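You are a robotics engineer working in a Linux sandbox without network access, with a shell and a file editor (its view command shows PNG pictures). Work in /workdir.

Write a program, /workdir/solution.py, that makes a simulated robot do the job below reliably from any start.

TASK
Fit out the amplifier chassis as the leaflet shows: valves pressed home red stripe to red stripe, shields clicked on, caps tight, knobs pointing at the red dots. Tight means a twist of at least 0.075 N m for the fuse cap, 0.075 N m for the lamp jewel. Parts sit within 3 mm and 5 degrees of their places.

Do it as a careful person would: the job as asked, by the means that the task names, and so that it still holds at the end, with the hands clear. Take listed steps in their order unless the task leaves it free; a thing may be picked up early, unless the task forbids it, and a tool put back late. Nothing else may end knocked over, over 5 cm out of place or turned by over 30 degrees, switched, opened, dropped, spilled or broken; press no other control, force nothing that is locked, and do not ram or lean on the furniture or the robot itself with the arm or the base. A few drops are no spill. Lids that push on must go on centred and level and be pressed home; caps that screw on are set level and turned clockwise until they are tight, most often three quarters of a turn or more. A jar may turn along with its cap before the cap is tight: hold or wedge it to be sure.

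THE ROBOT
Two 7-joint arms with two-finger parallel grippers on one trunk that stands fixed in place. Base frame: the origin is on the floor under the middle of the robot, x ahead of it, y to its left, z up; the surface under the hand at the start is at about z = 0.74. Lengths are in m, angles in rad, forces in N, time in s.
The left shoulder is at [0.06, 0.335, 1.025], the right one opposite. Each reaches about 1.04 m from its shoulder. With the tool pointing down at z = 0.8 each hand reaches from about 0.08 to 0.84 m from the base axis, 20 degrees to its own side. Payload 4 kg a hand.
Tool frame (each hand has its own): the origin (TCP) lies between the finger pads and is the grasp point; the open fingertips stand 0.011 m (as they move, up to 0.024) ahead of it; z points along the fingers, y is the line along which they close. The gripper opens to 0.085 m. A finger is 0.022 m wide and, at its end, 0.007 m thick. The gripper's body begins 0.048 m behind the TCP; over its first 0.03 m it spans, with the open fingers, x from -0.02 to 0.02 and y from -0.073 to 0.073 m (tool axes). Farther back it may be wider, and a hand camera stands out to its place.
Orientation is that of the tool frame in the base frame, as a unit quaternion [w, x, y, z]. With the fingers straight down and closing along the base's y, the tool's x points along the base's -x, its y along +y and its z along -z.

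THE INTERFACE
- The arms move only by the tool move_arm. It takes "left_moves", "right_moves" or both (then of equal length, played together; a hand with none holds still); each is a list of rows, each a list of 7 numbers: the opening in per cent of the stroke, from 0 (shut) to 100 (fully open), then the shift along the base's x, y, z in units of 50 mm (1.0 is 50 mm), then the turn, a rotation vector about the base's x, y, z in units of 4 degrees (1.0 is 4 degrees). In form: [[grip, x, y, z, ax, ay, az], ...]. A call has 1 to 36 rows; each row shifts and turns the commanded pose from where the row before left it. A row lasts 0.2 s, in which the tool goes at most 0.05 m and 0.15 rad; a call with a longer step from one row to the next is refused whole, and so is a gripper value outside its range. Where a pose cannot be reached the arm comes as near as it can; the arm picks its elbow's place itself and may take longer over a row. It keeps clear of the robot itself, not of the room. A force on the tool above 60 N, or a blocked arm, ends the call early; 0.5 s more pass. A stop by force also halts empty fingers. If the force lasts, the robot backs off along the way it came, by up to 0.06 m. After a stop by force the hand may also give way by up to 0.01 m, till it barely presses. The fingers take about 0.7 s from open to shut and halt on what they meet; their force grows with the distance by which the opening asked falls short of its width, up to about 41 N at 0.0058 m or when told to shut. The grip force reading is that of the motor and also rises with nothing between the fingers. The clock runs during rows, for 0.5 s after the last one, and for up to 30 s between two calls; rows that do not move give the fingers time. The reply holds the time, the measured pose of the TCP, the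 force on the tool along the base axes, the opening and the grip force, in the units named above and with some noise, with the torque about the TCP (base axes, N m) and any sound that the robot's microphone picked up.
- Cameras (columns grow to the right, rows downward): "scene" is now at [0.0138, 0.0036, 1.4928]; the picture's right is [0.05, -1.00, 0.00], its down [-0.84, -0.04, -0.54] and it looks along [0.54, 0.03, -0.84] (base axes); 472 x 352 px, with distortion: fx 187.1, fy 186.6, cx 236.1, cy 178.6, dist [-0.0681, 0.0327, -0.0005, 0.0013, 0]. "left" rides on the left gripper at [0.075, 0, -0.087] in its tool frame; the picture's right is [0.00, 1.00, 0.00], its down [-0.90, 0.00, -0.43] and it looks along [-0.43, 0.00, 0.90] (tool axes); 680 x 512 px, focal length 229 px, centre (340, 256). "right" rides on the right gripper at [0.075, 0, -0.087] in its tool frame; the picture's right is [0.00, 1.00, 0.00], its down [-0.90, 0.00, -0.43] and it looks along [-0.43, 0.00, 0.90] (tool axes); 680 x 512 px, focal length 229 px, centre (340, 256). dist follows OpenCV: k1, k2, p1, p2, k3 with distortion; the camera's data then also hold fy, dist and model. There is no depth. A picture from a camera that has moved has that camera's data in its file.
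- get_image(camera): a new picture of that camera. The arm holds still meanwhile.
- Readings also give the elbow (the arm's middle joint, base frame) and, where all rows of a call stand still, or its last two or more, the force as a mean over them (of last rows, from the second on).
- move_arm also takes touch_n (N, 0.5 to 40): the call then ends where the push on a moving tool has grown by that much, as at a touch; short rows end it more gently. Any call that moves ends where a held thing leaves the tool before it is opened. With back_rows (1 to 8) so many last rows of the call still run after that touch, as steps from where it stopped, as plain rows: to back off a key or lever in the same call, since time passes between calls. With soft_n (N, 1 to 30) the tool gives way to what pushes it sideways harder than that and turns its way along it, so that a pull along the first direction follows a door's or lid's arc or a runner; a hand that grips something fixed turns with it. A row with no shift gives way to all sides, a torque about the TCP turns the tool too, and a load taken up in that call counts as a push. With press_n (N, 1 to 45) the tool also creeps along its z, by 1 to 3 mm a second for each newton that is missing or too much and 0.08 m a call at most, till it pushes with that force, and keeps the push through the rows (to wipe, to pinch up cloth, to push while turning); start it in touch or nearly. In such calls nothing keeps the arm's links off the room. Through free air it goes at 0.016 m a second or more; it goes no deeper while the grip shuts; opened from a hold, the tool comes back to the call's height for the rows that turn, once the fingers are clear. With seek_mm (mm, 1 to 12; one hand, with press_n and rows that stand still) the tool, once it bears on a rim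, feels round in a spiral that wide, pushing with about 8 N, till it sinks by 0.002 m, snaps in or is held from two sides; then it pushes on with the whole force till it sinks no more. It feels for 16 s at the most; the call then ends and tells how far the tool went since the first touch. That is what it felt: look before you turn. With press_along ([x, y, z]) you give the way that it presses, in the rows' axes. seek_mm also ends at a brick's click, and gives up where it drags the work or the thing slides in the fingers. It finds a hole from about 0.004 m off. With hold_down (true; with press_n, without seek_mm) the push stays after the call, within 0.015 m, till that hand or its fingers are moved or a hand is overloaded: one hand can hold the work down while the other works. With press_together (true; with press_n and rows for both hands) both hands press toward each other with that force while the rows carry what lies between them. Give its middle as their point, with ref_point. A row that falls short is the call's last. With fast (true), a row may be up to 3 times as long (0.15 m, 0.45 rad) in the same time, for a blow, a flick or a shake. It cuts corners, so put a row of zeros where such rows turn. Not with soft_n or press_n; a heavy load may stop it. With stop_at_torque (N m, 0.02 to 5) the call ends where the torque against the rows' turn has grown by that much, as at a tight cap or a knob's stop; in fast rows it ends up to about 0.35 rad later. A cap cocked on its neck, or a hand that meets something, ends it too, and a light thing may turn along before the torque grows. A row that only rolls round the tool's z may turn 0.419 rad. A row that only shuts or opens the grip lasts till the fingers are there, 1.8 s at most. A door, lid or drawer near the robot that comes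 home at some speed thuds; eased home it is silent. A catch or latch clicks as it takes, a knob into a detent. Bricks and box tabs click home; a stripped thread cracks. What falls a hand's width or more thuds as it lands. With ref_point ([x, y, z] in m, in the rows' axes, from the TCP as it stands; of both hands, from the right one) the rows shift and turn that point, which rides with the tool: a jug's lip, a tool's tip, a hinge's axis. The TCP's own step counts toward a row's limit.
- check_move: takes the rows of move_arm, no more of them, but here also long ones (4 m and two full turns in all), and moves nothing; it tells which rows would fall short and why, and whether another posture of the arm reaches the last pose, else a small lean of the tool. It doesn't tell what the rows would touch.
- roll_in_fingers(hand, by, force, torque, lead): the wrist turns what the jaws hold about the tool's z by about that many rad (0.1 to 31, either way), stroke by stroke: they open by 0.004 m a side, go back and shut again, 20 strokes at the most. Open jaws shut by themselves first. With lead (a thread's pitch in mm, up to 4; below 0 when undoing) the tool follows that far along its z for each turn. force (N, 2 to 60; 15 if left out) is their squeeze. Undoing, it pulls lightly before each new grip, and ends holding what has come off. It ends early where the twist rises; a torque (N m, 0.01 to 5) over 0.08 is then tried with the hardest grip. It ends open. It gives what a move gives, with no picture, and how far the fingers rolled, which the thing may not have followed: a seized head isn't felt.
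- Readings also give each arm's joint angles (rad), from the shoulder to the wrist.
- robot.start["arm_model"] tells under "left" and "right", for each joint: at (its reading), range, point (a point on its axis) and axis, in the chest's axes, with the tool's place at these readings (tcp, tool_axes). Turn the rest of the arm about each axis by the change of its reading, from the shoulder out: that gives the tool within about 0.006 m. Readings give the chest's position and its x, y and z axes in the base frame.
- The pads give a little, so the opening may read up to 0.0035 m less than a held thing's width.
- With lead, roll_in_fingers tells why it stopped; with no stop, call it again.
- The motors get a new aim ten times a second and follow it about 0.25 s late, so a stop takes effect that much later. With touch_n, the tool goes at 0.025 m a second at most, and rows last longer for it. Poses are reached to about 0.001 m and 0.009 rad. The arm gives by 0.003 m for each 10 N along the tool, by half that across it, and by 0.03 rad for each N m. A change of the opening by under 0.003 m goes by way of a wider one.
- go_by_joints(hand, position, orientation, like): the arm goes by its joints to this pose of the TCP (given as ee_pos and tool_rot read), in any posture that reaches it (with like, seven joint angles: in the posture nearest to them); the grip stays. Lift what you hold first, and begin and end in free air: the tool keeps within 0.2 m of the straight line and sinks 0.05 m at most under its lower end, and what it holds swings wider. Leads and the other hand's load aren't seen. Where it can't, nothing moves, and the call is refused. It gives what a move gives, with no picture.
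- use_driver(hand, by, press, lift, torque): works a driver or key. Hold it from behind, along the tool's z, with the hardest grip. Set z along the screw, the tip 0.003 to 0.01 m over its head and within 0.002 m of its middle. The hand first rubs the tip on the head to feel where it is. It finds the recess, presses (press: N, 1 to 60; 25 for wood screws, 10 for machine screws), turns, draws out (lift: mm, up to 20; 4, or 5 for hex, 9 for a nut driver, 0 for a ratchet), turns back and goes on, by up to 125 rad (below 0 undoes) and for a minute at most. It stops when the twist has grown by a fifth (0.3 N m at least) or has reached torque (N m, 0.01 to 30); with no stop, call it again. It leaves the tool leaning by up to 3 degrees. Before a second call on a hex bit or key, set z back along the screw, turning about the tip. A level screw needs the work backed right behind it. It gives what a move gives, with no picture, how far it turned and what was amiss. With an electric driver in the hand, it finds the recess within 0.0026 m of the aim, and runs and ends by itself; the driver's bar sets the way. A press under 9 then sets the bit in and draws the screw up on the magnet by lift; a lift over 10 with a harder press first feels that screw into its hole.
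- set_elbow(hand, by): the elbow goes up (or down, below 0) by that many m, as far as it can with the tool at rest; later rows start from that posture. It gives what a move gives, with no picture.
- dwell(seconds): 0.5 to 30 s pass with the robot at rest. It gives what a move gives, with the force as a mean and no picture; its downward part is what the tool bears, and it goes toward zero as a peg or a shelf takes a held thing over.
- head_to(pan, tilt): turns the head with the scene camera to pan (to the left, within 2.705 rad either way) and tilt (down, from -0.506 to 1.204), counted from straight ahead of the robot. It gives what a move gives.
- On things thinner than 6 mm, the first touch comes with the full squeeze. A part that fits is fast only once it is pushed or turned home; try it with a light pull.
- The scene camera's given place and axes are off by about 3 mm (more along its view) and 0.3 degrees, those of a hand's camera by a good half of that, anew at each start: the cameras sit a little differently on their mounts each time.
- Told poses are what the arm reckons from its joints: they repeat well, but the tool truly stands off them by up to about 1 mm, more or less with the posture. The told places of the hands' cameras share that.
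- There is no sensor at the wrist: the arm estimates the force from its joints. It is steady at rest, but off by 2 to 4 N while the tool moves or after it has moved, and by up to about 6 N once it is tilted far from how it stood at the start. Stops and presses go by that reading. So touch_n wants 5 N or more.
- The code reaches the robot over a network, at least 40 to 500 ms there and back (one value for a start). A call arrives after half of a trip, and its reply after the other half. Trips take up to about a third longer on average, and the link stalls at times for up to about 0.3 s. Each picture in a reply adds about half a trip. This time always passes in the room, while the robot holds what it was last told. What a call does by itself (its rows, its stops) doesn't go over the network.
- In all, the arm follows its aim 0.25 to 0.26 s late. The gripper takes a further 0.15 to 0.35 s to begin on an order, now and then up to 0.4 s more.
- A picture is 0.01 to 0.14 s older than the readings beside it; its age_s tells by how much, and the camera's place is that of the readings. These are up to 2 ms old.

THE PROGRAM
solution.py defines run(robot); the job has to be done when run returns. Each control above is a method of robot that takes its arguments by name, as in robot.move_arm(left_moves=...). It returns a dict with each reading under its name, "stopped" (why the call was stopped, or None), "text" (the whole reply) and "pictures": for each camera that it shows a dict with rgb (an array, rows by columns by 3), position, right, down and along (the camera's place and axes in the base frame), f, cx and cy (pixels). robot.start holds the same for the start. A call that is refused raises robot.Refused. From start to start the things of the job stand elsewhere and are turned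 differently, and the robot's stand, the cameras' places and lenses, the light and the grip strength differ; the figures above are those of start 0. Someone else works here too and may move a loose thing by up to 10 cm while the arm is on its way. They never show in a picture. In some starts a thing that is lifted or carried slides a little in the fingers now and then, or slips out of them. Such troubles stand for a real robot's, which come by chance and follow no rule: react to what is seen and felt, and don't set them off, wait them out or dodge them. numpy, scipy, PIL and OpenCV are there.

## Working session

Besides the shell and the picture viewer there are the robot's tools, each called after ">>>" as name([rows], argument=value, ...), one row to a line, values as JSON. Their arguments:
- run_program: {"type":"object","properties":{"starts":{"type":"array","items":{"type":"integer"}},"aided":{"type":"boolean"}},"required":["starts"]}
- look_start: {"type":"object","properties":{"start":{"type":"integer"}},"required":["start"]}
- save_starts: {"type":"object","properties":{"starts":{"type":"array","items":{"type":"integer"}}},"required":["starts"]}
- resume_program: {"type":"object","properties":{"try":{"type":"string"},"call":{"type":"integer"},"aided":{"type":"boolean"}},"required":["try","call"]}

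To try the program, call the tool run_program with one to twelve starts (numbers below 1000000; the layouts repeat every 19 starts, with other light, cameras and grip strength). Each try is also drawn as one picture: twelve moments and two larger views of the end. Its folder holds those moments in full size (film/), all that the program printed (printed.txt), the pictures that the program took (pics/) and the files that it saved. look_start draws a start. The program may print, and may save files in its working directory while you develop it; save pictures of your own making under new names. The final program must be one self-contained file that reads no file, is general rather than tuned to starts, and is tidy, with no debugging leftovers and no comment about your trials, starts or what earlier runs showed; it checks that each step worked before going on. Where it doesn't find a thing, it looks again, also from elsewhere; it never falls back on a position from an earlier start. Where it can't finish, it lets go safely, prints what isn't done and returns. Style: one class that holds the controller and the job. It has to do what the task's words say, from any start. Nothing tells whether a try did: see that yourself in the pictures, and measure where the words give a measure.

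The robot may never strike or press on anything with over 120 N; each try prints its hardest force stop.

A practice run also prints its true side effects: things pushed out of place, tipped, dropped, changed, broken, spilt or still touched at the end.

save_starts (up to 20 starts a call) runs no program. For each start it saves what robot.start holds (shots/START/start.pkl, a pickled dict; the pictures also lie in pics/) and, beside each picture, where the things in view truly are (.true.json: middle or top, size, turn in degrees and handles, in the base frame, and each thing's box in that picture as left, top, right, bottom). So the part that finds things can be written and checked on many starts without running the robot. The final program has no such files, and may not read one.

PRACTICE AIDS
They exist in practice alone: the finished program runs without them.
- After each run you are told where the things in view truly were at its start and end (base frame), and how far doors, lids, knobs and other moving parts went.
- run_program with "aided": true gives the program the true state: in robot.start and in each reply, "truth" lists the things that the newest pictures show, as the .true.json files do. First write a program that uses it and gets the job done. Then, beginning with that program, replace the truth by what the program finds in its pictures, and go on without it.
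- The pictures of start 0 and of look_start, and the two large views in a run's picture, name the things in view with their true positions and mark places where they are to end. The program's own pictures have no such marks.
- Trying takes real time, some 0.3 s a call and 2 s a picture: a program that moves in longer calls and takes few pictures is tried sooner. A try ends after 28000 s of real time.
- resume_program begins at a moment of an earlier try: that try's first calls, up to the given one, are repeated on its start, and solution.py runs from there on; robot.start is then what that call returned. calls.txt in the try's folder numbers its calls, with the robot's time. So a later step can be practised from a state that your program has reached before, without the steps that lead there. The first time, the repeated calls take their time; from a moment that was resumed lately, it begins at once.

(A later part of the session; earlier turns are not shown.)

```bash
cd /workdir; cat src/c_room.py src/d_plan.py
```

```text
# ---------------------------------------------------------------- the workplace

# Places on the chassis, in mm from the middle of its top under the row of sockets.
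NOVAL = [(0, y, 12) for y in (125, 80, 35)]
OCTAL = [(0, y, 15) for y in (-18, -68, -122)]
DOTS = [(-42.5, y, 0) for y in (118, 72, 26, -20)]
SHAFTS = [(-58, y, 0) for _, y, _ in DOTS]
LAMP_HOLDER, FUSE_HOLDER = (-58, -72, 11), (-58, -122, 18)
CHASSIS_HEIGHT = 0.0565
RACK_SIZE = (226, 100, 20)


def furniture(origin, axes, leaflet, rack):
    """What stands round the chassis; leaflet gives the left and right edges (mm) of the one behind it."""
    floor = origin - EZ * CHASSIS_HEIGHT
    boxes = [box('chassis', (-85, -155, -57), (95, 155, 0), origin, axes),
             box('transformer', (47, 89, 0), (83, 125, 55), origin, axes),
             box('transformer', (50, -32, 0), (100, 40, 52), origin, axes),
             box('transformer', (50, -140, 0), (105, -52, 56), origin, axes),
             box('pedals', (14, 364, 0), (146, 900, 12), floor, axes),
             box('pedals', (8, 380, 0), (150, 900, 48), floor, axes),
             box('pedals', (45, 400, 0), (135, 900, 66), floor, axes),
             box('ukulele', (-35, -900, 0), (85, -445, 55), floor, axes),
             box('wall', (330, -1500, 0), (400, 1500, 1200), floor, axes),
             box('shelf', (105, -1500, 580), (330, 60, 1000), floor, axes),
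             box('shelf', (200, -95, 410), (330, -45, 600), floor, axes),
             box('trunk', (-150, -150, 0), (110, 150, 1600))]
    for x, left, right in ((122, *leaflet), (200, 900, 370), (132, -390, -900)):
        boxes.append(box('leaflet', (0, right, 0), (90, left, 305), floor + axes @ EX * x * MM, axes @ turn(EY, 28)))
        boxes.append(box('leaflet', (x + 25, right - 4, 0), (330, left + 4, 20), floor, axes))
    for places, radius in ((NOVAL, 11), (OCTAL, 14), ([LAMP_HOLDER, FUSE_HOLDER], 7), (SHAFTS, 3)):
        boxes += [box('fitting', (x - radius, y - radius, 0), (x + radius, y + radius, z or 12), origin, axes)
                  for x, y, z in places]
    return boxes + ([rack] if rack else [])


def find_rack(views, origin):
    """The rack as a box, by its dark grey top with the bench around it; None where the views show none."""
    step, (length, width, height) = 0.002, RACK_SIZE
    low = np.array([origin[0] - 0.32, origin[1] - 0.5, BENCH_Z + height * MM])
    share, _ = shares(views, ['rack', 'bench'], low, low + [0.66, 1.0, 0], step)
    picture = share[0, ..., 0] - share[0, ..., 1]
    cells, best = plane_grid(np.zeros(3), np.eye(3), 70, 70, step / MM), (0.45, None, None)
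    for yaw in np.arange(-90, 90, 1.5):
        q = abs(cells @ turn(EZ, yaw))
        outside = np.maximum(q[..., 0] - length / 2, q[..., 1] - width / 2)
        inside, border = ramp(outside, 1, -1) * (outside > -14), ramp(outside, -1, 1) * (outside < 10)
        fit = cv2.matchTemplate(picture, np.float32(inside / inside.sum() - border / border.sum()), cv2.TM_CCORR)
        if fit.max() > best[0]:
            best = fit.max(), np.unravel_index(fit.argmax(), fit.shape), yaw
    if best[1] is None:
        return None
    centre = low + np.array([best[1][0] + 70, best[1][1] + 70, 0]) * step
    return box('rack', (-length / 2, -width / 2, -height), (length / 2, width / 2, 0), centre, turn(EZ, best[2]))


def bench_seen(views, points):
    """Whether at least two views show bare bench at each of these points."""
    votes = 0
    for v in views:
        pixels, depth = project(v, points), (points - v.pos) @ v.axes[:, 2]
        votes += ((likeness(lookup(v.colour, pixels), MATERIALS['bench']) > 0.6)
                  & (lookup(v.depth, pixels) > 0) & (depth > 0.04) & (depth < 0.45))
    return votes >= 2


def find_leaflet_edge(views, origin, axes, side):
    """How far (mm) the leaflet behind the chassis reaches to this side, by where the bare bench begins."""
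    floor = origin - EZ * CHASSIS_HEIGHT + axes @ [0.2, side * 0.22, 0]
    bare = bench_seen(views, plane_grid(floor, axes * [1, side, 1], 25, 65, 0.002)).mean(0)
    edges = np.arange(15, 116)
    return side * (220 + 2 * (edges[np.argmax([bare[k:k + 15].mean() - 2 * bare[k - 15:k].mean() for k in edges])] - 65))


LANDMARKS = [(kind, np.array(p) * MM) for kind, places in (('noval', NOVAL), ('octal', OCTAL), ('dot', DOTS)) for p in places]


def spot_chassis(view):
    """The score, origin and yaw of the row of white sockets that fits a wide view best."""
    step, centre = 0.002, np.array([0.58, 0, BENCH_Z + CHASSIS_HEIGHT + 0.012])
    picture = lookup(view.rgb, project(view, plane_grid(centre, np.eye(3), 200, 280, step))).mean(2, dtype=np.float32)
    cells, best = plane_grid(np.zeros(3), np.eye(3), 40, 90, step), (0, None, None)
    for yaw in np.arange(-30, 30.1, 1.5):
        x, y, _ = np.moveaxis(cells @ turn(EZ, yaw) / MM, -1, 0)
        discs = sum(ramp(np.hypot(x, y - p[1]), r + 1, r - 1) for row, r in ((NOVAL, 12.3), (OCTAL, 16)) for p in row)
        score, cell = best_match(picture, discs, (abs(x + 5) < 30) & (abs(y) < 150))
        if score > best[0]:
            best = score, centre + np.array([*cell * step, -0.012]), yaw
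    return best


def best_match(picture, pattern, mask):
    """How well the pattern fits the picture at best, and how many cells off the picture's middle that is."""
    fit = cv2.matchTemplate(np.float32(picture), np.float32(pattern), cv2.TM_CCOEFF_NORMED, mask=np.float32(mask))
    fit[~(abs(fit) <= 1)] = 0
    i, j = np.unravel_index(fit.argmax(), fit.shape)
    if not (0 < i < fit.shape[0] - 1 and 0 < j < fit.shape[1] - 1):
        return 0, np.zeros(2)
    before, after = np.array([fit[i - 1, j], fit[i, j - 1]]), np.array([fit[i + 1, j], fit[i, j + 1]])
    return fit[i, j], (i, j) + (before - after) / 2 / (before + after - 2 * fit[i, j] - 1e-9) - (np.array(fit.shape) - 1) / 2


def find_landmark(view, kind, point, axes, search):
    """The score and place of an empty socket or a red dot near the point."""
    step, size = 0.25, 20 if kind == 'dot' else 60
    cells = size + int(search / MM / step)
    picture = lookup(view.rgb, project(view, plane_grid(point, axes, cells, cells, step * MM))).astype(np.float32)
    x, y, _ = np.moveaxis(plane_grid(np.zeros(3), np.eye(3), size, size, step), -1, 0)

    def disc(cx, cy, radius):
        return ramp(np.hypot(x - cx, y - cy), radius + step / 2, radius - step / 2)

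    def bar(x0, x1, half):
        return ramp(np.maximum(abs(y) - half, np.maximum(x0 - x, x - x1)), step / 2, -step / 2)

    if kind == 'dot':
        picture, pattern, radius = (picture[..., 0] - picture[..., 1]) / (picture.mean(2) + 10), disc(0, 0, 1.8), 4.5
    else:
        if kind == 'noval':
            holes = [disc(5.95 * np.cos(a), 5.95 * np.sin(a), 0.9) for a in np.radians(np.arange(-144, 145, 36))]
            holes, radius = holes + [bar(-10.8, -4.7, 0.9)], 10.5
        else:
            holes = [disc(8.73 * np.cos(a), 8.73 * np.sin(a), 1.5) for a in np.radians(np.arange(22.5, 360, 45))]
            holes, radius = holes + [disc(0, 0, 4), bar(-5.8, -3.8, 1.2), bar(-16, -10.6, 0.9)], 14
        picture, pattern = picture[..., 1], -np.minimum(sum(holes), 1)
    pixel = np.linalg.norm(point - view.pos) / view.f[0] / MM
    score, cell = best_match(picture, blur(np.float32(pattern), 0.7 * pixel / step), np.hypot(x, y) < radius)
    return score, point + axes[:, :2] @ cell * step * MM


def sight_landmarks(view, origin, axes, search):
    """The landmarks that the view shows well, as (place on the chassis, place seen)."""
    sightings = []
    for kind, place in LANDMARKS:
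        point = origin + axes @ place
        if np.linalg.norm(project(view, point) - view.c * [1, 0.7]) < view.f[0]:
            score, seen = find_landmark(view, kind, point, axes, search)
            if score > 0.75:
                sightings.append((place, seen))
    return sightings


def calibrate(pictures, origin, yaw):
    """The camera's mount and the chassis' origin and yaw that agree with all pictures; None if they show too little."""
    axes = turn(EZ, yaw)
    first = sight_landmarks(make_view(pictures[0]), origin, axes, 0.014)
    if len(first) < 3:
        return None
    origin = origin + np.median([seen - origin - axes @ place for place, seen in first], axis=0)
    sightings = [(p, np.array(sight_landmarks(make_view(p), origin, axes, 0.007))) for p in pictures]
    sightings = [(p, s[:, 0], project(make_view(p), s[:, 1])) for p, s in sightings if len(s) >= 3]
    if len(sightings) < 4:
        return None

    def errors(x):
        rot = turn(EZ, yaw + np.degrees(x[9]))
        misses = [project(make_view(p, x[:6]), origin + x[6:9] + places @ rot.T) - pixels for p, places, pixels in sightings]
        return np.concatenate([m.ravel() for m in misses] + [x[:3] * 100, x[3:6] * 67])

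    x = least_squares(errors, np.zeros(10), loss='soft_l1', f_scale=0.3, x_scale=1e-3).x
    return x[:6], origin + x[6:9], yaw + np.degrees(x[9])



# ---------------------------------------------------------------- reach and clearance

UPPER_ARM, FOREARM, WRIST = 0.421, 0.314, 0.3095
FULL_WIDTH = 0.085
PLENTY = 0.03
STANDOFF = 0.045
UP = np.array([0, 0, 1.0, 0, 0, 0])


def stance(pos, axes, near=0):
    """A pose as six numbers: place, lean from the vertical (a level rotation vector) and yaw, both in degrees."""
    lean = swing(-EZ, axes[:, 2])
    yaw = bearing(lean.T @ axes @ -EX)
    return np.array([*pos, *Rotation.from_matrix(lean).as_rotvec(degrees=True)[:2], near + wrap(yaw - near)])


def poses_of(stances):
    s = np.atleast_2d(stances)
    lean = Rotation.from_rotvec(np.column_stack([s[:, 3:5], 0 * s[:, 0]]), degrees=True)
    return s[:, :3], (lean * Rotation.from_rotvec(s[:, 5:] * EZ, degrees=True)).as_matrix() @ DOWN


def pose_of(one):
    pos, axes = poses_of(one)
    return pos[0], axes[0]


def drawn_back(one, distance=STANDOFF):
    return np.append(one[:3] - distance * pose_of(one)[1][:, 2], one[3:])


def between(a, b, step, degrees):
    """Stances from a (left out) to b, no farther apart than this."""
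    n = max(np.linalg.norm(b[:3] - a[:3]) / step, (np.linalg.norm(b[3:5] - a[3:5]) + abs(b[5] - a[5])) / degrees, 1)
    return np.linspace(a, b, int(np.ceil(n)) + 1)[1:]


def posture(hand, pos, axes):
    """The arm with its elbow up: forearm points, the wrist's roll, and how near (m) it is to a limit of reach."""
    shoulder = np.array([0.06, SIDE[hand] * 0.335, 1.025])
    wrist = pos - WRIST * axes[:, :, 2]
    span = np.linalg.norm(wrist - shoulder, axis=1, keepdims=True)
    along = (wrist - shoulder) / span
    out = (UPPER_ARM ** 2 - FOREARM ** 2 + span ** 2) / (2 * span)
    elbow = shoulder + out * along + np.sqrt(np.maximum(UPPER_ARM ** 2 - out ** 2, 0)) * unit(EZ - along * along[:, 2:])
    x, y, z = np.einsum('pi,pij->jp', unit(wrist - elbow), axes)
    roll, bend = np.degrees(np.arctan2(y, x)), np.degrees(np.arccos(np.clip(z, -1, 1)))
    slack = np.min([0.73 - span[:, 0], span[:, 0] - 0.25, (116 - bend) * 0.003, (bend - 12) * 0.003], axis=0)
    return np.stack([wrist, (wrist + elbow) / 2, elbow], 1), roll, slack


def leeway(hand, pos, axes):
    _, roll, slack = posture(hand, pos, axes)
    return np.minimum(slack, (168 - abs(roll)) * 0.002)


def nearer_hand(point):
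    return 'left' if point[1] > 0 else 'right'


def fill(boxes):
    """Balls (x, y, z, radius, whether part of a finger) that fill the boxes."""
    rows = []
    for b in boxes:
        radius = b.half.min()
        spans = [np.linspace(radius - h, h - radius, int(np.ceil((h - radius) / radius * 1.2)) + 1) for h in b.half]
        rows += [(*(b.centre + b.axes @ p), radius, b.name == 'finger') for p in product(*spans)]
    return np.array(rows, np.float32)


@lru_cache(maxsize=None)
def hand_balls(width):
    return fill(hand_boxes(width))


def load_balls(held):
    radius = radius_of(held.kind)
    return np.float32([(*(held.top - d * held.axis), radius, 0)
                       for d in np.linspace(radius, length_of(held.kind) - 0.8 * radius, 6)])


def gap_to(thing, points):
    """The distance of the points from a box or a part."""
    if hasattr(thing, 'half'):
        return box_gap(thing, points)
    d = points - middle_of(thing)
    along = d @ thing.axis
    q = np.stack([abs(along) - length_of(thing.kind) / 2,
                  np.sqrt(np.maximum((d * d).sum(-1) - along ** 2, 0)) - radius_of(thing.kind)], -1)
    return np.linalg.norm(np.maximum(q, 0), axis=-1) + np.minimum(q.max(-1), 0)


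def bounds(thing):
    if hasattr(thing, 'half'):
        centre, half = thing.centre, abs(thing.axes) @ thing.half
    else:
        centre, half = middle_of(thing), abs(thing.axis) * length_of(thing.kind) / 2 + radius_of(thing.kind)
    return np.float32(centre - half), np.float32(centre + half)


def clearance(hand, spheres, pos, axes, things):
    """For each pose the least gap, up to PLENTY, that hand and forearm leave. Fingers may come low over a surface."""
    centres = np.float32(pos[:, None] + spheres[:, :3] @ axes.transpose(0, 2, 1))
    centres[..., 2] += 0.003 * spheres[:, 4]
    centres = np.concatenate([centres, np.float32(posture(hand, pos, axes)[0])], 1)
    radii = np.append(spheres[:, 3], [0.055] * 3)
    gaps = np.minimum(centres[..., 2] - BENCH_Z - radii, PLENTY)
    low, high = centres.min(0) - radii[:, None] - PLENTY, centres.max(0) + radii[:, None] + PLENTY
    for thing in things:
        a, b = bounds(thing)
        near = np.flatnonzero(((low < b) & (high > a)).all(1))
        if len(near):
            gaps[:, near] = np.minimum(gaps[:, near], gap_to(thing, centres[:, near]) - radii[near])
    return gaps.min(1)


def tightness(gap):
    """The cost of leaving no more than this gap."""
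    return np.where(gap < 0.001, np.inf, (np.maximum(0.009 - gap, 0) / 0.004) ** 2 + 8 * (PLENTY - gap))


def strain(slack):
    """The cost of coming this near to a limit of reach."""
    return np.where(slack < 0, np.inf, ramp(slack, 0.035, 0) ** 2)


def windings(hand, start, goal):
    """The goal with its yaw wound either way round, first the way that doesn't run the wrist into its stop."""
    short = wrap(goal[5] - start[5])
    goals = [np.append(goal[:5], start[5] + yaw) for yaw in (short, short - np.copysign(360, short))]
    roll = posture(hand, *poses_of(np.linspace(start, goals[0], 30)))[1]
    return goals[::-1] if abs(np.diff(roll)).max() > 180 else goals


def plan_route(hand, spheres, start, goal, things, haze, lane):
    """The corners of a way that keeps clear of things: straight, over them, or by the lane at x = lane.

    Away from its ends it also stays over the haze, the room into which tall things may have been moved.
    """
    ways = [np.array([start, goal])]
    heights = [*np.arange(min(start[2], goal[2]), 1.1, 0.02), max(start[2], goal[2])]
    for z, via in product(heights, ([], [start], [goal], [start, goal])):
        xy = np.array([start[:2]] + [(lane, v[1]) for v in via] + [goal[:2]])
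        share = np.cumsum(np.r_[0, np.linalg.norm(np.diff(xy, axis=0), axis=1) + 1e-3])[:, None]
        level = np.column_stack([xy, np.full(len(xy), z), start[3:] + share / share[-1] * (goal - start)[3:]])
        ways.append(np.array([start, *level, goal]))

    def effort(way):
        return np.linalg.norm(np.diff(way[:, :3], axis=0), axis=1).sum() + 0.02 * len(way)

    best = np.inf, None
    for way in sorted(ways, key=effort):
        if effort(way) > best[0]:
            break
        pos, axes = poses_of(np.vstack([way[:1]] + [between(a, b, 0.014, 10) for a, b in zip(way, way[1:])]))
        slack = posture(hand, pos, axes)[2]
        if slack.min() < min(slack[0], slack[-1], 0) - 0.004:
            continue
        gap = clearance(hand, spheres, pos, axes, things)
        gone, to_go = np.linalg.norm(pos - pos[0], axis=1), np.linalg.norm(pos - pos[-1], axis=1)
        wanted = np.minimum(np.minimum(gap[0] + 0.3 * gone, gap[-1] + 0.3 * to_go), 0.016)
        cost = effort(way) + 20 * np.maximum(wanted - gap, 0).sum()
        if gap.min() < min(gap[0] - 0.002, gap[-1] - 0.002, 0.004) or cost > best[0]:
            continue
        abroad = np.minimum(*(np.linalg.norm(pos[:, :2] - end[:2], axis=1) for end in (start, goal))) > 0.06
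        if abroad.any():
            cost += 3 * np.maximum(0.004 - clearance(hand, spheres, pos[abroad], axes[abroad], haze), 0).sum()
        best = min(best, (cost, way), key=lambda b: b[0])
    return best[1]


def travel_times(hand, start, stances):
    roll = posture(hand, *poses_of(np.vstack([start, stances])))[1]
    steps = np.array(stances) - start
    return np.linalg.norm(steps[:, :3], axis=1) / 0.2 + np.linalg.norm(steps[:, 3:5], axis=1) / 20 + abs(roll[1:] - roll[0]) / 40


def short_tour(hand, start, stances):
    """The stances in an order that always goes on to the nearest."""
    left, tour = list(stances), [start]
    while left:
        tour.append(left.pop(travel_times(hand, tour[-1], left).argmin()))
    return tour[1:]


def plan_views(hand, targets, anchors, leans, heights, floor, start, things, count):
    """Stances, clear of things, from which the hand's camera sees the targets from near and from different sides."""
    camera, looking = np.array([0.075, 0, -0.087]), turn(EY, -25.5)
    offsets = list(product((-0.1, 0.35, 0.7), (-0.7, -0.35, 0, 0.35, 0.7))) if len(anchors) == 1 else [(0.1, 0)]
    turns = np.array([(0, 0, 0, *lean, start[5] + yaw) for lean in leans for yaw in range(-180, 180, 45)])
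    shifts = np.array([h * np.array([u, v, -1]) - camera for h in heights for u, v in offsets])
    stances = np.array([(*(anchor + axes @ shift), *s[3:])
                        for anchor in anchors for s, axes in zip(turns, poses_of(turns)[1]) for shift in shifts])
    stances = stances[(leeway(hand, *poses_of(stances)) > 0.008) & (stances[:, 2] > floor)]
    if not len(stances):
        return []
    pos, axes = poses_of(stances)
    rays = np.float32(targets - (pos + axes @ camera)[:, None])
    x, y, z = np.moveaxis(rays @ axes @ looking, -1, 0)
    down, side, distance = -x / np.maximum(z, 1e-3), abs(y) / np.maximum(z, 1e-3), np.linalg.norm(rays, axis=-1)
    seen = (down > -0.95) & (side < 1.2) & ((down < 0.05) | (side < 0.25) & (down < 0.4)) & (distance < 0.4)
    rays /= distance[..., None]
    for thing in things:
        gaps = gap_to(thing, targets)
        near = np.flatnonzero((gaps > 0) & (gaps < 0.1))
        for back in (0.015, 0.03, 0.05, 0.08, 0.12) if len(near) else ():
            seen[:, near] &= gap_to(thing, targets[near] - back * rays[:, near]) > 0
    gain = np.float32((seen * (0.15 / distance) ** 2)[..., None, None] * (np.eye(3) - rays[..., None] * rays[..., None, :]))
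    known = np.tile(np.float32(0.05 * np.eye(3)), (len(targets), 1, 1))
    spheres = np.vstack([hand_balls(FULL_WIDTH), hand_balls(0.02)])
    chosen, at, barred = [], start, np.zeros(len(stances), bool)
    for _ in range(count):
        haste = 0.1 if len(anchors) == 1 else 0.005
        worth = np.log(np.linalg.det(known + gain)).mean(1) - haste * travel_times(hand, at, stances)
        ranking = np.argsort(-worth)
        for batch in np.array_split(ranking[~barred[ranking]], len(ranking) // 25 + 1):
            if len(batch):
                barred[batch] = clearance(hand, spheres, pos[batch], axes[batch], things) < 0.012
                if not barred[batch].all():
                    break
        if barred.all():
            break
        k = ranking[~barred[ranking]][0]
        chosen.append(stances[k])
        known, at = known + gain[k], stances[k]
        barred |= np.linalg.norm((stances - at) * [1, 1, 1, 0.002, 0.002, 0.002], axis=1) < 0.03
    return chosen


# ---------------------------------------------------------------- grips

# In mm under the top: where the fingertips go in a grip from the top (best, least), and the stretch that can be gripped.
GRIP = {'fuse': (9, 7, 0, 32), 'bulb': (11, 9, 3, 27), 'fuse cap': (13, 10, 0, 18), 'jewel': (18, 16, 4, 22),
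        'knob': (13, 10, 0, 17), 'shield': (24, 14, 0, 67), 'small valve': (24, 20, 12, 49),
        'power valve': (28, 22, 12, 68), 'rectifier': (30, 22, 10, 82)}
ROLLS = np.arange(0, 360, 10)
SCREWED = ('jewel', 'fuse cap')
# The cost of standing a part on the bench for a new grip: the more, the likelier it topples.
STANDING = {'jewel': 2.2, 'fuse cap': 2.2, 'knob': 2.2, 'shield': 2.2, 'small valve': 3, 'fuse': 3, 'bulb': 3.5}


def open_width(kind):
    return round(2 * radius_of(kind) + 0.008, 3)


@lru_cache(maxsize=None)
def grips(kind):
    """Ways to hold a part: slant of the fingers to its axis, its top and axis in the tool frame, and a cost."""
    best, least, first, last = GRIP[kind]
    tip, ways = reach_of_tips(2 * radius_of(kind)), []
    body = fill([b for b in hand_boxes(2 * radius_of(kind)) if b.name not in ('finger', 'link')])
    for depth, cost in ((best, 0), (least, 0.6)):
        ways.append(Record(kind=kind, slant=0, top=EZ * (tip - depth * MM), axis=-EZ, cost=cost, free=0))
    for slant, flip, depth, deep in product((20, 45, 65, 90, 115, 135), (1, -1), np.linspace(first + 3, last, 7), (1.6, 3.2, 5.5, 9)):
        sin, cos = np.sin(np.radians(slant)), np.cos(np.radians(slant))
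        upper = depth - min(11 / sin, deep / max(-cos, 1e-3))
        lower = depth + min(11 / sin, deep / max(cos, 1e-3))
        covered = min(lower, last) - max(upper, first)
        if covered > 7:
            axis = np.array([flip * sin, 0, -cos])
            middle = (min(lower, last) + max(upper, first)) / 2
            cost = ramp(covered, 16, 7) + ramp(deep + 6 * abs(cos), 9, 0) + abs(middle - SHAPES[kind]['length'] / 2) / 60
            way = Record(kind=kind, slant=slant, top=EZ * (tip - deep * MM) + depth * MM * axis, axis=axis, cost=cost,
                         free=upper - 13 * abs(cos) / sin)
            if (gap_to(way, body[:, :3]) - body[:, 3]).min() > 0.002:
                ways.append(way)
    return ways


def tool_poses(held, top, axis):
    """The poses of the tool, rolled round the axis, that put a held part's top and axis here."""
    frame = np.stack([np.cross(EY, held.axis), EY, held.axis], 1)
    level = across(axis)[0] if abs(axis[2]) > 0.995 else unit(np.cross(EZ, axis))
    rolls = Rotation.from_rotvec(np.outer(np.radians(ROLLS), axis)).as_matrix()
    axes = rolls @ np.stack([np.cross(level, axis), level, axis], 1) @ frame.T
    return top - axes @ held.top, axes


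def fingertips(pos, axes, width):
    """The corners of the fingers' ends at each pose."""
    tips = np.array([(x, y * (width / 2 + out), reach_of_tips(width))
                     for x in (-0.011, 0, 0.011) for y in (-1, 1) for out in (0.002, 0.008)])
    return pos[:, None] + tips @ axes.transpose(0, 2, 1)


def ways_on(grip):
    """What can be done with a part that is held like this, and what each way costs in itself."""
    kind, costs = grip.kind, {'lay': 7}
    if grip.slant <= (0 if kind in SCREWED else 45):
        costs['insert'] = grip.slant / 18
    if kind in STANDING and grip.slant <= 90:
        costs['stand'] = STANDING[kind]
    if grip.slant >= 65 and grip.free > GRIP[kind][1] + 3:
        costs['pass'] = 3
    elif length_of(kind) > 0.05:
        costs['pass'] = 6
    return costs
```

```bash
cd /workdir; sed -n 1,380p src/e_job.py
```

```text
# ---------------------------------------------------------------- the job

# The leaflet's steps: kind, places, height of the seated top and length of the way in (mm), pressing force (N).
STEPS = [('bulb', [LAMP_HOLDER], 27, 11, 10),
         ('fuse', [FUSE_HOLDER], 31.5, 18.5, 6),
         ('jewel', [LAMP_HOLDER], 32.5, 16.5, 5),
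         ('fuse cap', [FUSE_HOLDER], 35.5, 14, 5),
         ('small valve', NOVAL, 62.5, 7.5, 16),
         ('shield', NOVAL, 67, 62.5, 12),
         ('power valve', OCTAL[:2], 82.5, 14.5, 25),
         ('rectifier', OCTAL[2:], 96.5, 14.5, 25),
         ('knob', SHAFTS, 19, 13.5, 10)]
COVERED = ('bulb', 'fuse', 'small valve')
TIGHT = 0.1
LEANS = [(0, 0), (25, 0), (-25, 0), (0, 25), (0, -25)]
CELL = 0.003
Mishap = RuntimeError


class ChassisFitter:
    """Controls both arms and does the job. A Mishap ends the current action; the job goes on from what is then known."""

    def __init__(self, robot):
        self.robot, self.read, self.snapped = robot, robot.start, False
        self.mount = {hand: np.zeros(6) for hand in SIDE}
        self.offset = {hand: np.zeros(3) for hand in SIDE}
        self.bench_colour = {hand: np.array([4.9, 0.19, 0.4]) for hand in SIDE}
        self.aim = {hand: stance(*self.pose(hand)) for hand in SIDE}
        self.opening = dict.fromkeys(SIDE, FULL_WIDTH)
        self.held = dict.fromkeys(SIDE)
        self.origin, self.axes, self.leaflet, self.rack = None, None, [320, -320], None
        self.boxes, self.loose, self.sites = [], [], []
        self.floor, self.clutter, self.surveys = None, None, 0
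        self.missing, self.doubts, self.shunned = [], [], []
        self.chance = np.random.default_rng(0)

    # ------------------------------------------------------------ moving

    def pose(self, hand):
        w, x, y, z = self.read[hand + '_tool_rot']
        return np.array(self.read[hand + '_ee_pos']) - self.offset[hand], Rotation.from_quat([x, y, z, w]).as_matrix()

    def width(self, hand):
        return self.read[hand + '_gripper_width']

    def error(self, hand, goal):
        """How far (m, degrees) the tool stands from the goal."""
        (pos, axes), (wanted, wanted_axes) = self.pose(hand), pose_of(goal)
        return np.linalg.norm(pos - wanted), np.degrees(Rotation.from_matrix(axes @ wanted_axes.T).magnitude())

    def is_at(self, hand, goal, distance, degrees):
        return all(np.less(self.error(hand, goal), (distance, degrees)))

    def rows(self, hand, stances):
        pos, axes = poses_of(np.vstack([self.aim[hand], stances]))
        turns = Rotation.from_matrix(axes[1:] @ axes[:-1].transpose(0, 2, 1)).as_rotvec(degrees=True)
        grip = np.full((len(stances), 1), 100 * min(self.opening[hand] / FULL_WIDTH, 1))
        return np.hstack([grip, np.diff(pos, axis=0) / 0.05, turns / 4]).tolist()

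    def take_in(self, hand, reply, free):
        """Note a reply. After a free move the arm's aim is where it was sent; else it is where the tool stands."""
        self.read = reply
        self.snapped |= 'snap' in reply['text']
        measured = stance(*self.pose(hand), self.aim[hand][5])
        share = 0.3 if free and not reply['stopped'] and self.is_at(hand, self.aim[hand], 0.003, 2) else 1
        self.aim[hand] = self.aim[hand] + share * (measured - self.aim[hand])

    def play(self, hand, stances, **options):
        """Move through the stances. Only a touch or a press that was asked for may end that early."""
        for first in range(0, len(stances), 36):
            chunk = stances[first:first + 36]
            reply = self.robot.move_arm(**{hand + '_moves': self.rows(hand, chunk)}, **options)
            self.aim[hand] = chunk[-1]
            self.take_in(hand, reply, 'press_n' not in options)
            slipped = 'left the tool' in (reply['stopped'] or '')
            self.check_loads(hand if slipped else None)
            if slipped or reply['stopped'] and not options:
                raise Mishap(reply['stopped'])
            if reply['stopped']:
                break

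    def check_loads(self, suspect):
        """Notice when a held part is gone, draw back from where it fell, and note that place for a search."""
        for hand, held in self.held.items():
            if held and (hand == suspect or self.width(hand) < held.width - 0.004):
                self.held[hand] = None
                self.set_opening(hand, 0)
                if self.width(hand) < 0.5 * held.width:
                    self.missing.append(middle_of(placed(held, *self.pose(hand))))
                    if not self.held[OTHER[hand]]:
                        self.slide(hand, self.aim[hand] + 0.04 * UP)
                    #D log('  SLIP at', rel(self.missing[-1]))
                    raise Mishap(f'the {held.kind} slipped out')
                self.held[hand], held.width = held, self.width(hand)

    def slide(self, hand, goal, step=0.02, **options):
        """Go straight to a goal near by."""
        goal = np.append(goal[:5], self.aim[hand][5] + wrap(goal[5] - self.aim[hand][5]))
        self.play(hand, np.vstack([between(self.aim[hand], goal, step, 4), goal]), **options)

    def arrive(self, hand, goal):
        """Go straight to a goal near by, and make up for what the arm falls short."""
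        self.slide(hand, goal, 0.01)
        if not self.is_at(hand, goal, 0.0006, 0.6):
            self.aim[hand] = stance(*self.pose(hand), self.aim[hand][5])
            self.slide(hand, goal)
        if not self.is_at(hand, goal, 0.0025, 2):
            self.shunned.append((hand, goal))
            #D log('  short', hand, rel(goal[:3]), goal[3:], np.array(self.error(hand, goal)) * [1000, 1])
            raise Mishap('the arm fell short')

    def set_opening(self, hand, width):
        if width != self.opening[hand] or width == 0:
            self.opening[hand] = width
            self.play(hand, np.tile(self.aim[hand], (2, 1)))

    def press(self, hand, force, **options):
        self.play(hand, np.tile(self.aim[hand], (6, 1)), press_n=force, press_along=[0, 0, -1], **options)

    def scenery(self, but=None):
        parts = self.loose + [site.part for site in self.sites if site.part]
        return self.boxes + [p for p in parts if not (but and overlap(p, but))]

    def other_hand(self, hand):
        other = OTHER[hand]
        width = open_width(self.held[other].kind) if self.held[other] else self.width(other)
        return [placed(b, *self.pose(other)) for b in hand_boxes(width)]

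    def things(self, hand):
        load = self.held[OTHER[hand]]
        return self.scenery() + self.other_hand(hand) + ([placed(load, *self.pose(OTHER[hand]))] if load else [])

    def haze(self):
        """The room that things may take up which have not been seen yet, or have been moved since."""
        boxes = [box('haze', (0, -900, 0), (1200, 900, 35 if self.surveys else 108), BENCH_Z * EZ)]
        for part in self.loose:
            height = (bounds(part)[1][2] - radius_of(part.kind) * abs(part.axis[2]) - BENCH_Z) / MM
            if trust(part) > 0.75 and height > 35:
                boxes.append(box('haze', (-115, -115, 0), (115, 115, height), np.append(part.top[:2], BENCH_Z)))
        return boxes

    def travel(self, hand, goal):
        """Go to a goal round all that is known."""
        held, start = self.held[hand], self.aim[hand]
        spheres = np.vstack([hand_balls(round(self.width(hand), 3))] + ([load_balls(held)] if held else []))
        for end in windings(hand, start, goal):
            way = plan_route(hand, spheres, start, end, self.things(hand), self.haze(), self.origin[0] - 0.14)
            if way is None:
                continue
            legs = [np.vstack([between(a, b, 0.028 if held else 0.045, 7), b])
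                    for a, b in zip(way, way[1:]) if abs(a - b).max() > 1e-6]
            stances = np.vstack(legs or [end])
            coarse = stances[::-(len(stances) // 37 + 1)][::-1]
            if 'every row is in reach' in self.robot.check_move(**{hand + '_moves': self.rows(hand, coarse)})['text']:
                self.play(hand, stances)
                if self.is_at(hand, end, 0.004, 3):
                    return
                break
        self.shunned.append((hand, goal))
        #D log('  noway', hand, rel(start[:3]), start[3:], '->', rel(goal[:3]), goal[3:], 'route' if way is not None else 'no route', np.array(self.error(hand, goal)) * [1000, 1]); keep('noway', goal=goal, hand=hand, **state())
        raise Mishap('no way there')

    def park(self, hand):
        goal = np.array([0.33, SIDE[hand] * 0.46, 1.0, 0, 0, SIDE[hand] * 80])
        if not self.held[hand] and not self.is_at(hand, goal, 0.02, 10):
            self.travel(hand, goal)

    # ------------------------------------------------------------ looking

    def picture(self, camera):
        return self.robot.get_image(camera=camera)['pictures'][camera]

    def snap(self, hand):
        view = make_view(self.picture(hand), self.mount[hand])
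        view.pos = view.pos - self.offset[hand]
        hidden = hand_mask(view, *self.pose(hand), self.width(hand))
        develop(view, self.boxes + self.other_hand(hand), hidden, self.bench_colour[hand])
        self.bench_colour[hand] = view.bench_colour
        return view

    def tour(self, hand, stances, take):
        """Take a picture at each of the stances that can be reached."""
        pictures = []
        for goal in stances:
            try:
                self.travel(hand, goal)
            except Mishap:
                continue
            self.set_opening(hand, FULL_WIDTH)
            pictures.append(take(hand))
        return pictures

    def look_at(self, hand, part, count, leans=LEANS):
        self.park(OTHER[hand])
        targets = part.top - np.outer([0.1, 0.3, 0.7], part.axis) * length_of(part.kind)
        anchor = targets[1] + self.chance.uniform(-0.008, 0.008, 3)
        stances = plan_views(hand, targets, [anchor], leans, (0.13, 0.16, 0.2), 0, self.aim[hand], self.things(hand), count)
        views = self.tour(hand, stances, self.snap)
        if len(views) < 2:
            raise Mishap(f'no view of the {part.kind}')
        return views

    def look_over(self, hand, low, high, count):
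        """Pictures of a rectangle of the bench, taken from above all that may stand on it."""
        def grid(step):
            xs, ys = (np.arange(a + self.chance.uniform(0, step / 2), b, step) for a, b in zip(low, high))
            return np.array([(x, y, BENCH_Z + 0.015) for x in xs for y in ys])

        self.park(OTHER[hand])
        targets = grid(0.04)
        for b in self.boxes:
            if b.name in ('chassis', 'rack'):
                targets[box_gap(b, targets) < 0, 2] += 2 * b.half[2]
        targets = targets[np.all([box_gap(b, targets) > 0.002 for b in self.boxes], 0)]
        stances = plan_views(hand, targets, grid(0.08), LEANS, (0.22, 0.26), BENCH_Z + 0.145, self.aim[hand],
                             self.things(hand), count)
        return self.tour(hand, short_tour(hand, self.aim[hand], stances), self.snap)

    def on_chassis(self, points):
        """Points in the chassis' own frame."""
        return (points - self.origin) @ self.axes

    def remember(self, views, low, high, count):
        """Bring what is known of a rectangle of the bench up to date."""
        self.clutter[bench_seen(views, self.floor)] = 0
        kinds = [kind for kind in SHAPES if kind == 'thumb nut' or self.open_sites(kind)]
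        found = find_parts(views, kinds, self.boxes, [*low, BENCH_Z + 0.003], [*high, BENCH_Z + 0.105], count)
        unseen = []
        for part in self.loose:
            middle = middle_of(part)
            near = best_views(views, middle, 7) if ((low < middle[:2]) & (middle[:2] < high)).all() else []
            again = settle(near, part, self.boxes) if len(near) > 1 else None
            if again and trust(again) > 0.75:
                found.append(again)
            elif not again or trust(again) > 0.5:
                unseen.append(part)
        found = strongest([p for p in found if trust(p) > 0.55 and self.may_be_loose(p)])
        for part in found:
            part.mark = find_mark(best_views(views, part.top, 8), part)
        self.loose = strongest(found + [p for p in unseen if not any(trust(q) > 0.75 and overlap(p, q) for q in found)])

    def may_be_loose(self, part):
        """False for a part in its place, and for the pictures of parts on the leaflet."""
        x, y, _ = self.on_chassis(middle_of(part)) / MM
        fitted = any(overlap(part, site.part) for site in self.sites if site.part)
        return not fitted and not (x > 60 and abs(y) < 150) and not (x > 105 and self.leaflet[1] < y < self.leaflet[0])

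    def furnish(self):
        self.boxes = furniture(self.origin, self.axes, self.leaflet, self.rack)

    def find_chassis(self):
        picture = self.robot.start['pictures']['scene']
        for pan, tilt in ((0, 0.9), (0.3, 1.05), (-0.3, 0.8), (None, None)):
            score, self.origin, yaw = spot_chassis(make_view(picture))
            if score > 0.75:
                self.axes = turn(EZ, yaw)
                return self.furnish()
            if pan is not None:
                for hand in SIDE:
                    self.slide(hand, np.append([0.33, SIDE[hand] * 0.46], self.aim[hand][2:]), 0.04)
                self.robot.head_to(pan=pan, tilt=tilt)
                picture = self.picture('scene')
        raise Mishap('the chassis was not found')

    def calibrate_hand(self, hand):
        """Find the camera's mount, and where this arm takes the chassis to be. The first hand fixes the frame."""
        self.park(OTHER[hand])
        side, yaw = SIDE[hand], bearing(self.axes[:, 0])
        for x, z in ((-0.02, 0.09), (-0.04, 0.1), (-0.01, 0.12)):
            stances = [np.array([*(self.origin + self.axes @ [x, side * y, z]), side * lean, 0, side * spin])
                       for y, lean, spin in ((0, 0, 0), (-0.07, 0, 0), (0, 25, 0), (0, -25, 0), (0, 0, 180), (0.07, 0, 90))]
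            pictures = self.tour(hand, stances, self.picture)
            result = calibrate(pictures, self.origin, yaw) if pictures else None
            if result:
                break
        else:
            raise Mishap('the sockets were not found')
        self.mount[hand], origin, yaw = result
        if not self.sites:
            self.lay_out(np.append(origin[:2], BENCH_Z + CHASSIS_HEIGHT), turn(EZ, yaw))
        self.offset[hand] = origin - self.origin
        #D log('calibrated', hand, len(pictures), self.mount[hand] * 1000, origin * 1000, yaw)
        self.aim[hand] = stance(*self.pose(hand))

    def lay_out(self, origin, axes):
        self.origin, self.axes = origin, axes
        self.furnish()
        self.sites = [Record(kind=kind, top=origin + axes @ np.array([x, y, top]) * MM, axis=EZ, way=way * MM, force=force,
                             mark=axes @ EX * (1 if kind == 'knob' else -1) if kind in MARK else None,
                             part=None, done=False, tight=False, tries=0)
                      for kind, places, top, way, force in STEPS for x, y, _ in places]
        self.floor = plane_grid(np.append(origin[:2], BENCH_Z + 0.004), np.eye(3), 110, 180, CELL)
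        self.clutter = np.ones(self.floor.shape[:2], np.float32)

    def survey(self, hand):
        """Look over this hand's half of the bench for the leaflet's edge, the rack and the parts."""
        self.park(OTHER[hand])
        side = SIDE[hand]
        stances = [np.array([*(self.origin + self.axes @ [x, side * y, 0.125]), 0, lean, side * yaw])
                   for x, y, lean, yaw in ((0, 0.31, -20, 50), (0.02, 0.39, 0, 90), (0.02, 0.245, 0, 270))]
        views = self.tour(hand, stances, self.snap)
        for view in views:
            set_depth(view, furniture(self.origin, self.axes, (100, -100), None))
        self.leaflet[side < 0] = find_leaflet_edge(views, self.origin, self.axes, side)
        self.furnish()
        low = self.origin[:2] + [-0.22, min(-side * 0.01, side * 0.4)]
        high = low + [0.51, 0.41]
        views += self.look_over(hand, low, high, 11)
        self.rack = find_rack(views, self.origin) or self.rack
        self.furnish()
        for view in views:
            set_depth(view, self.boxes)
        #D log('survey', hand, len(views), self.leaflet, self.rack and rel(self.rack.centre))
        self.remember(views, low, high, 8)
        #D log('  ', *[f'{p.kind}{rel(middle_of(p))}{angle(p.axis, EZ):.0f}/{trust(p):.2f}' for p in self.loose if side * rel(p.top)[1] > -10]); keep('survey', **state())

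    def search(self, place):
        """Look round the place where a part was last known to be."""
        low, high = np.maximum(place[:2] - 0.14, self.origin[:2] - [0.22, 1]), place[:2] + 0.14
        self.remember(self.look_over(nearer_hand(place), low, high, 6), low, high, 4)
        #D log('search', rel(place), *[vs(p) for p in self.loose if np.linalg.norm(p.top - place) < 0.25 and trust(p) > 0.65 and p.kind == next(s.kind for s in self.sites if not s.done)]); keep('search', **state())

    def doubts_about(self, part):
        return sum(np.linalg.norm(middle_of(part) - place) < 0.008 for place in self.doubts)

    def inspect(self, hand, part):
        """The part as seen from near by, and those views."""
        views, middle = self.look_at(hand, part, 3), middle_of(part)
        self.remember(views, middle[:2] - 0.06, middle[:2] + 0.06, 2)
        same = [p for p in self.loose if p.kind == part.kind and overlap(p, part)]
        if not same:
            if trust(part) > 0.8:
                self.missing.append(middle)
            raise Mishap(f'the {part.kind} is not there')
        fresh = settle(views, same[0], self.boxes)
        if trust(fresh) < max(0.88 - 0.07 * self.surveys, 0.67):
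            self.doubts.append(middle_of(same[0]))
            #D log('unclear', hand, vs(fresh))
            raise Mishap(f'the {part.kind} is not plain to see')
        vars(same[0]).update(vars(fresh), mark=find_mark(views, fresh))
        #D log('seen', hand, vs(same[0]))
        return same[0], views

    # ------------------------------------------------------------ choosing

    def open_sites(self, kind):
        return [site for site in self.sites if site.kind == kind and not site.done]

    def pose_costs(self, hand, kind, pos, axes, things, cost=0, bound=np.inf, most=None):
        """What it costs to have the hand at each of these poses, and to come there and go again with open fingers."""
        ends = np.concatenate([pos, pos - STANDOFF * axes[:, :, 2], pos + STANDOFF * EZ])
        slack = leeway(hand, ends, np.tile(axes, (3, 1, 1))).reshape(3, -1).min(0)
        cost = cost + strain(slack) + (angle(axes[:, :, 2], -EZ) / 60) ** 2
        for who, goal in self.shunned:
            there, turned = pose_of(goal)
            alike = np.einsum('pij,ij->p', axes, turned) > 1 + 2 * np.cos(np.radians(25))
            cost = cost + 2 * (who == hand) * alike * (np.linalg.norm(pos - there, axis=1) < 0.1)
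        able = np.argsort(cost)[:most]
        able = able[cost[able] < bound]
        total = np.full(len(pos), np.inf)
        if len(able):
            sweep = pos[able] - np.multiply.outer(np.linspace(0, STANDOFF, 4), axes[able, :, 2])
            gaps = clearance(hand, hand_balls(open_width(kind)), sweep.reshape(-1, 3), np.tile(axes[able], (4, 1, 1)), things)
            total[able] = cost[able] + tightness(gaps.reshape(4, -1).min(0))
        return total

    def clutter_at(self, points):
        """For each row of points: the share of them that is low over a spot not seen to be bare bench."""
        cells = (points - self.floor[0, 0])[..., 1::-1] / CELL
        return (lookup(self.clutter, cells) * (points[..., 2] < BENCH_Z + 0.014)).mean(-1)

    def free_spots(self, but):
        """Two places on the bench in front of the chassis, within both hands' reach, with room round them."""
        spots = np.array([(self.origin[0] - x, y, BENCH_Z) for x in (0.145, 0.165) for y in np.arange(-0.16, 0.17, 0.02)])
        ring = plane_grid(np.zeros(3), np.eye(3), 3, 3, 0.008).reshape(-1, 3)
        room = np.min([gap_to(thing, spots + 0.01 * EZ) for thing in self.scenery(but)], 0)
        order = spots[np.argsort(self.clutter_at(spots[:, None] + ring) - 20 * np.minimum(room, 0.055) + abs(spots[:, 1]))]
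        return order[0], next(s for s in order if np.linalg.norm(s - order[0]) > 0.07)
```

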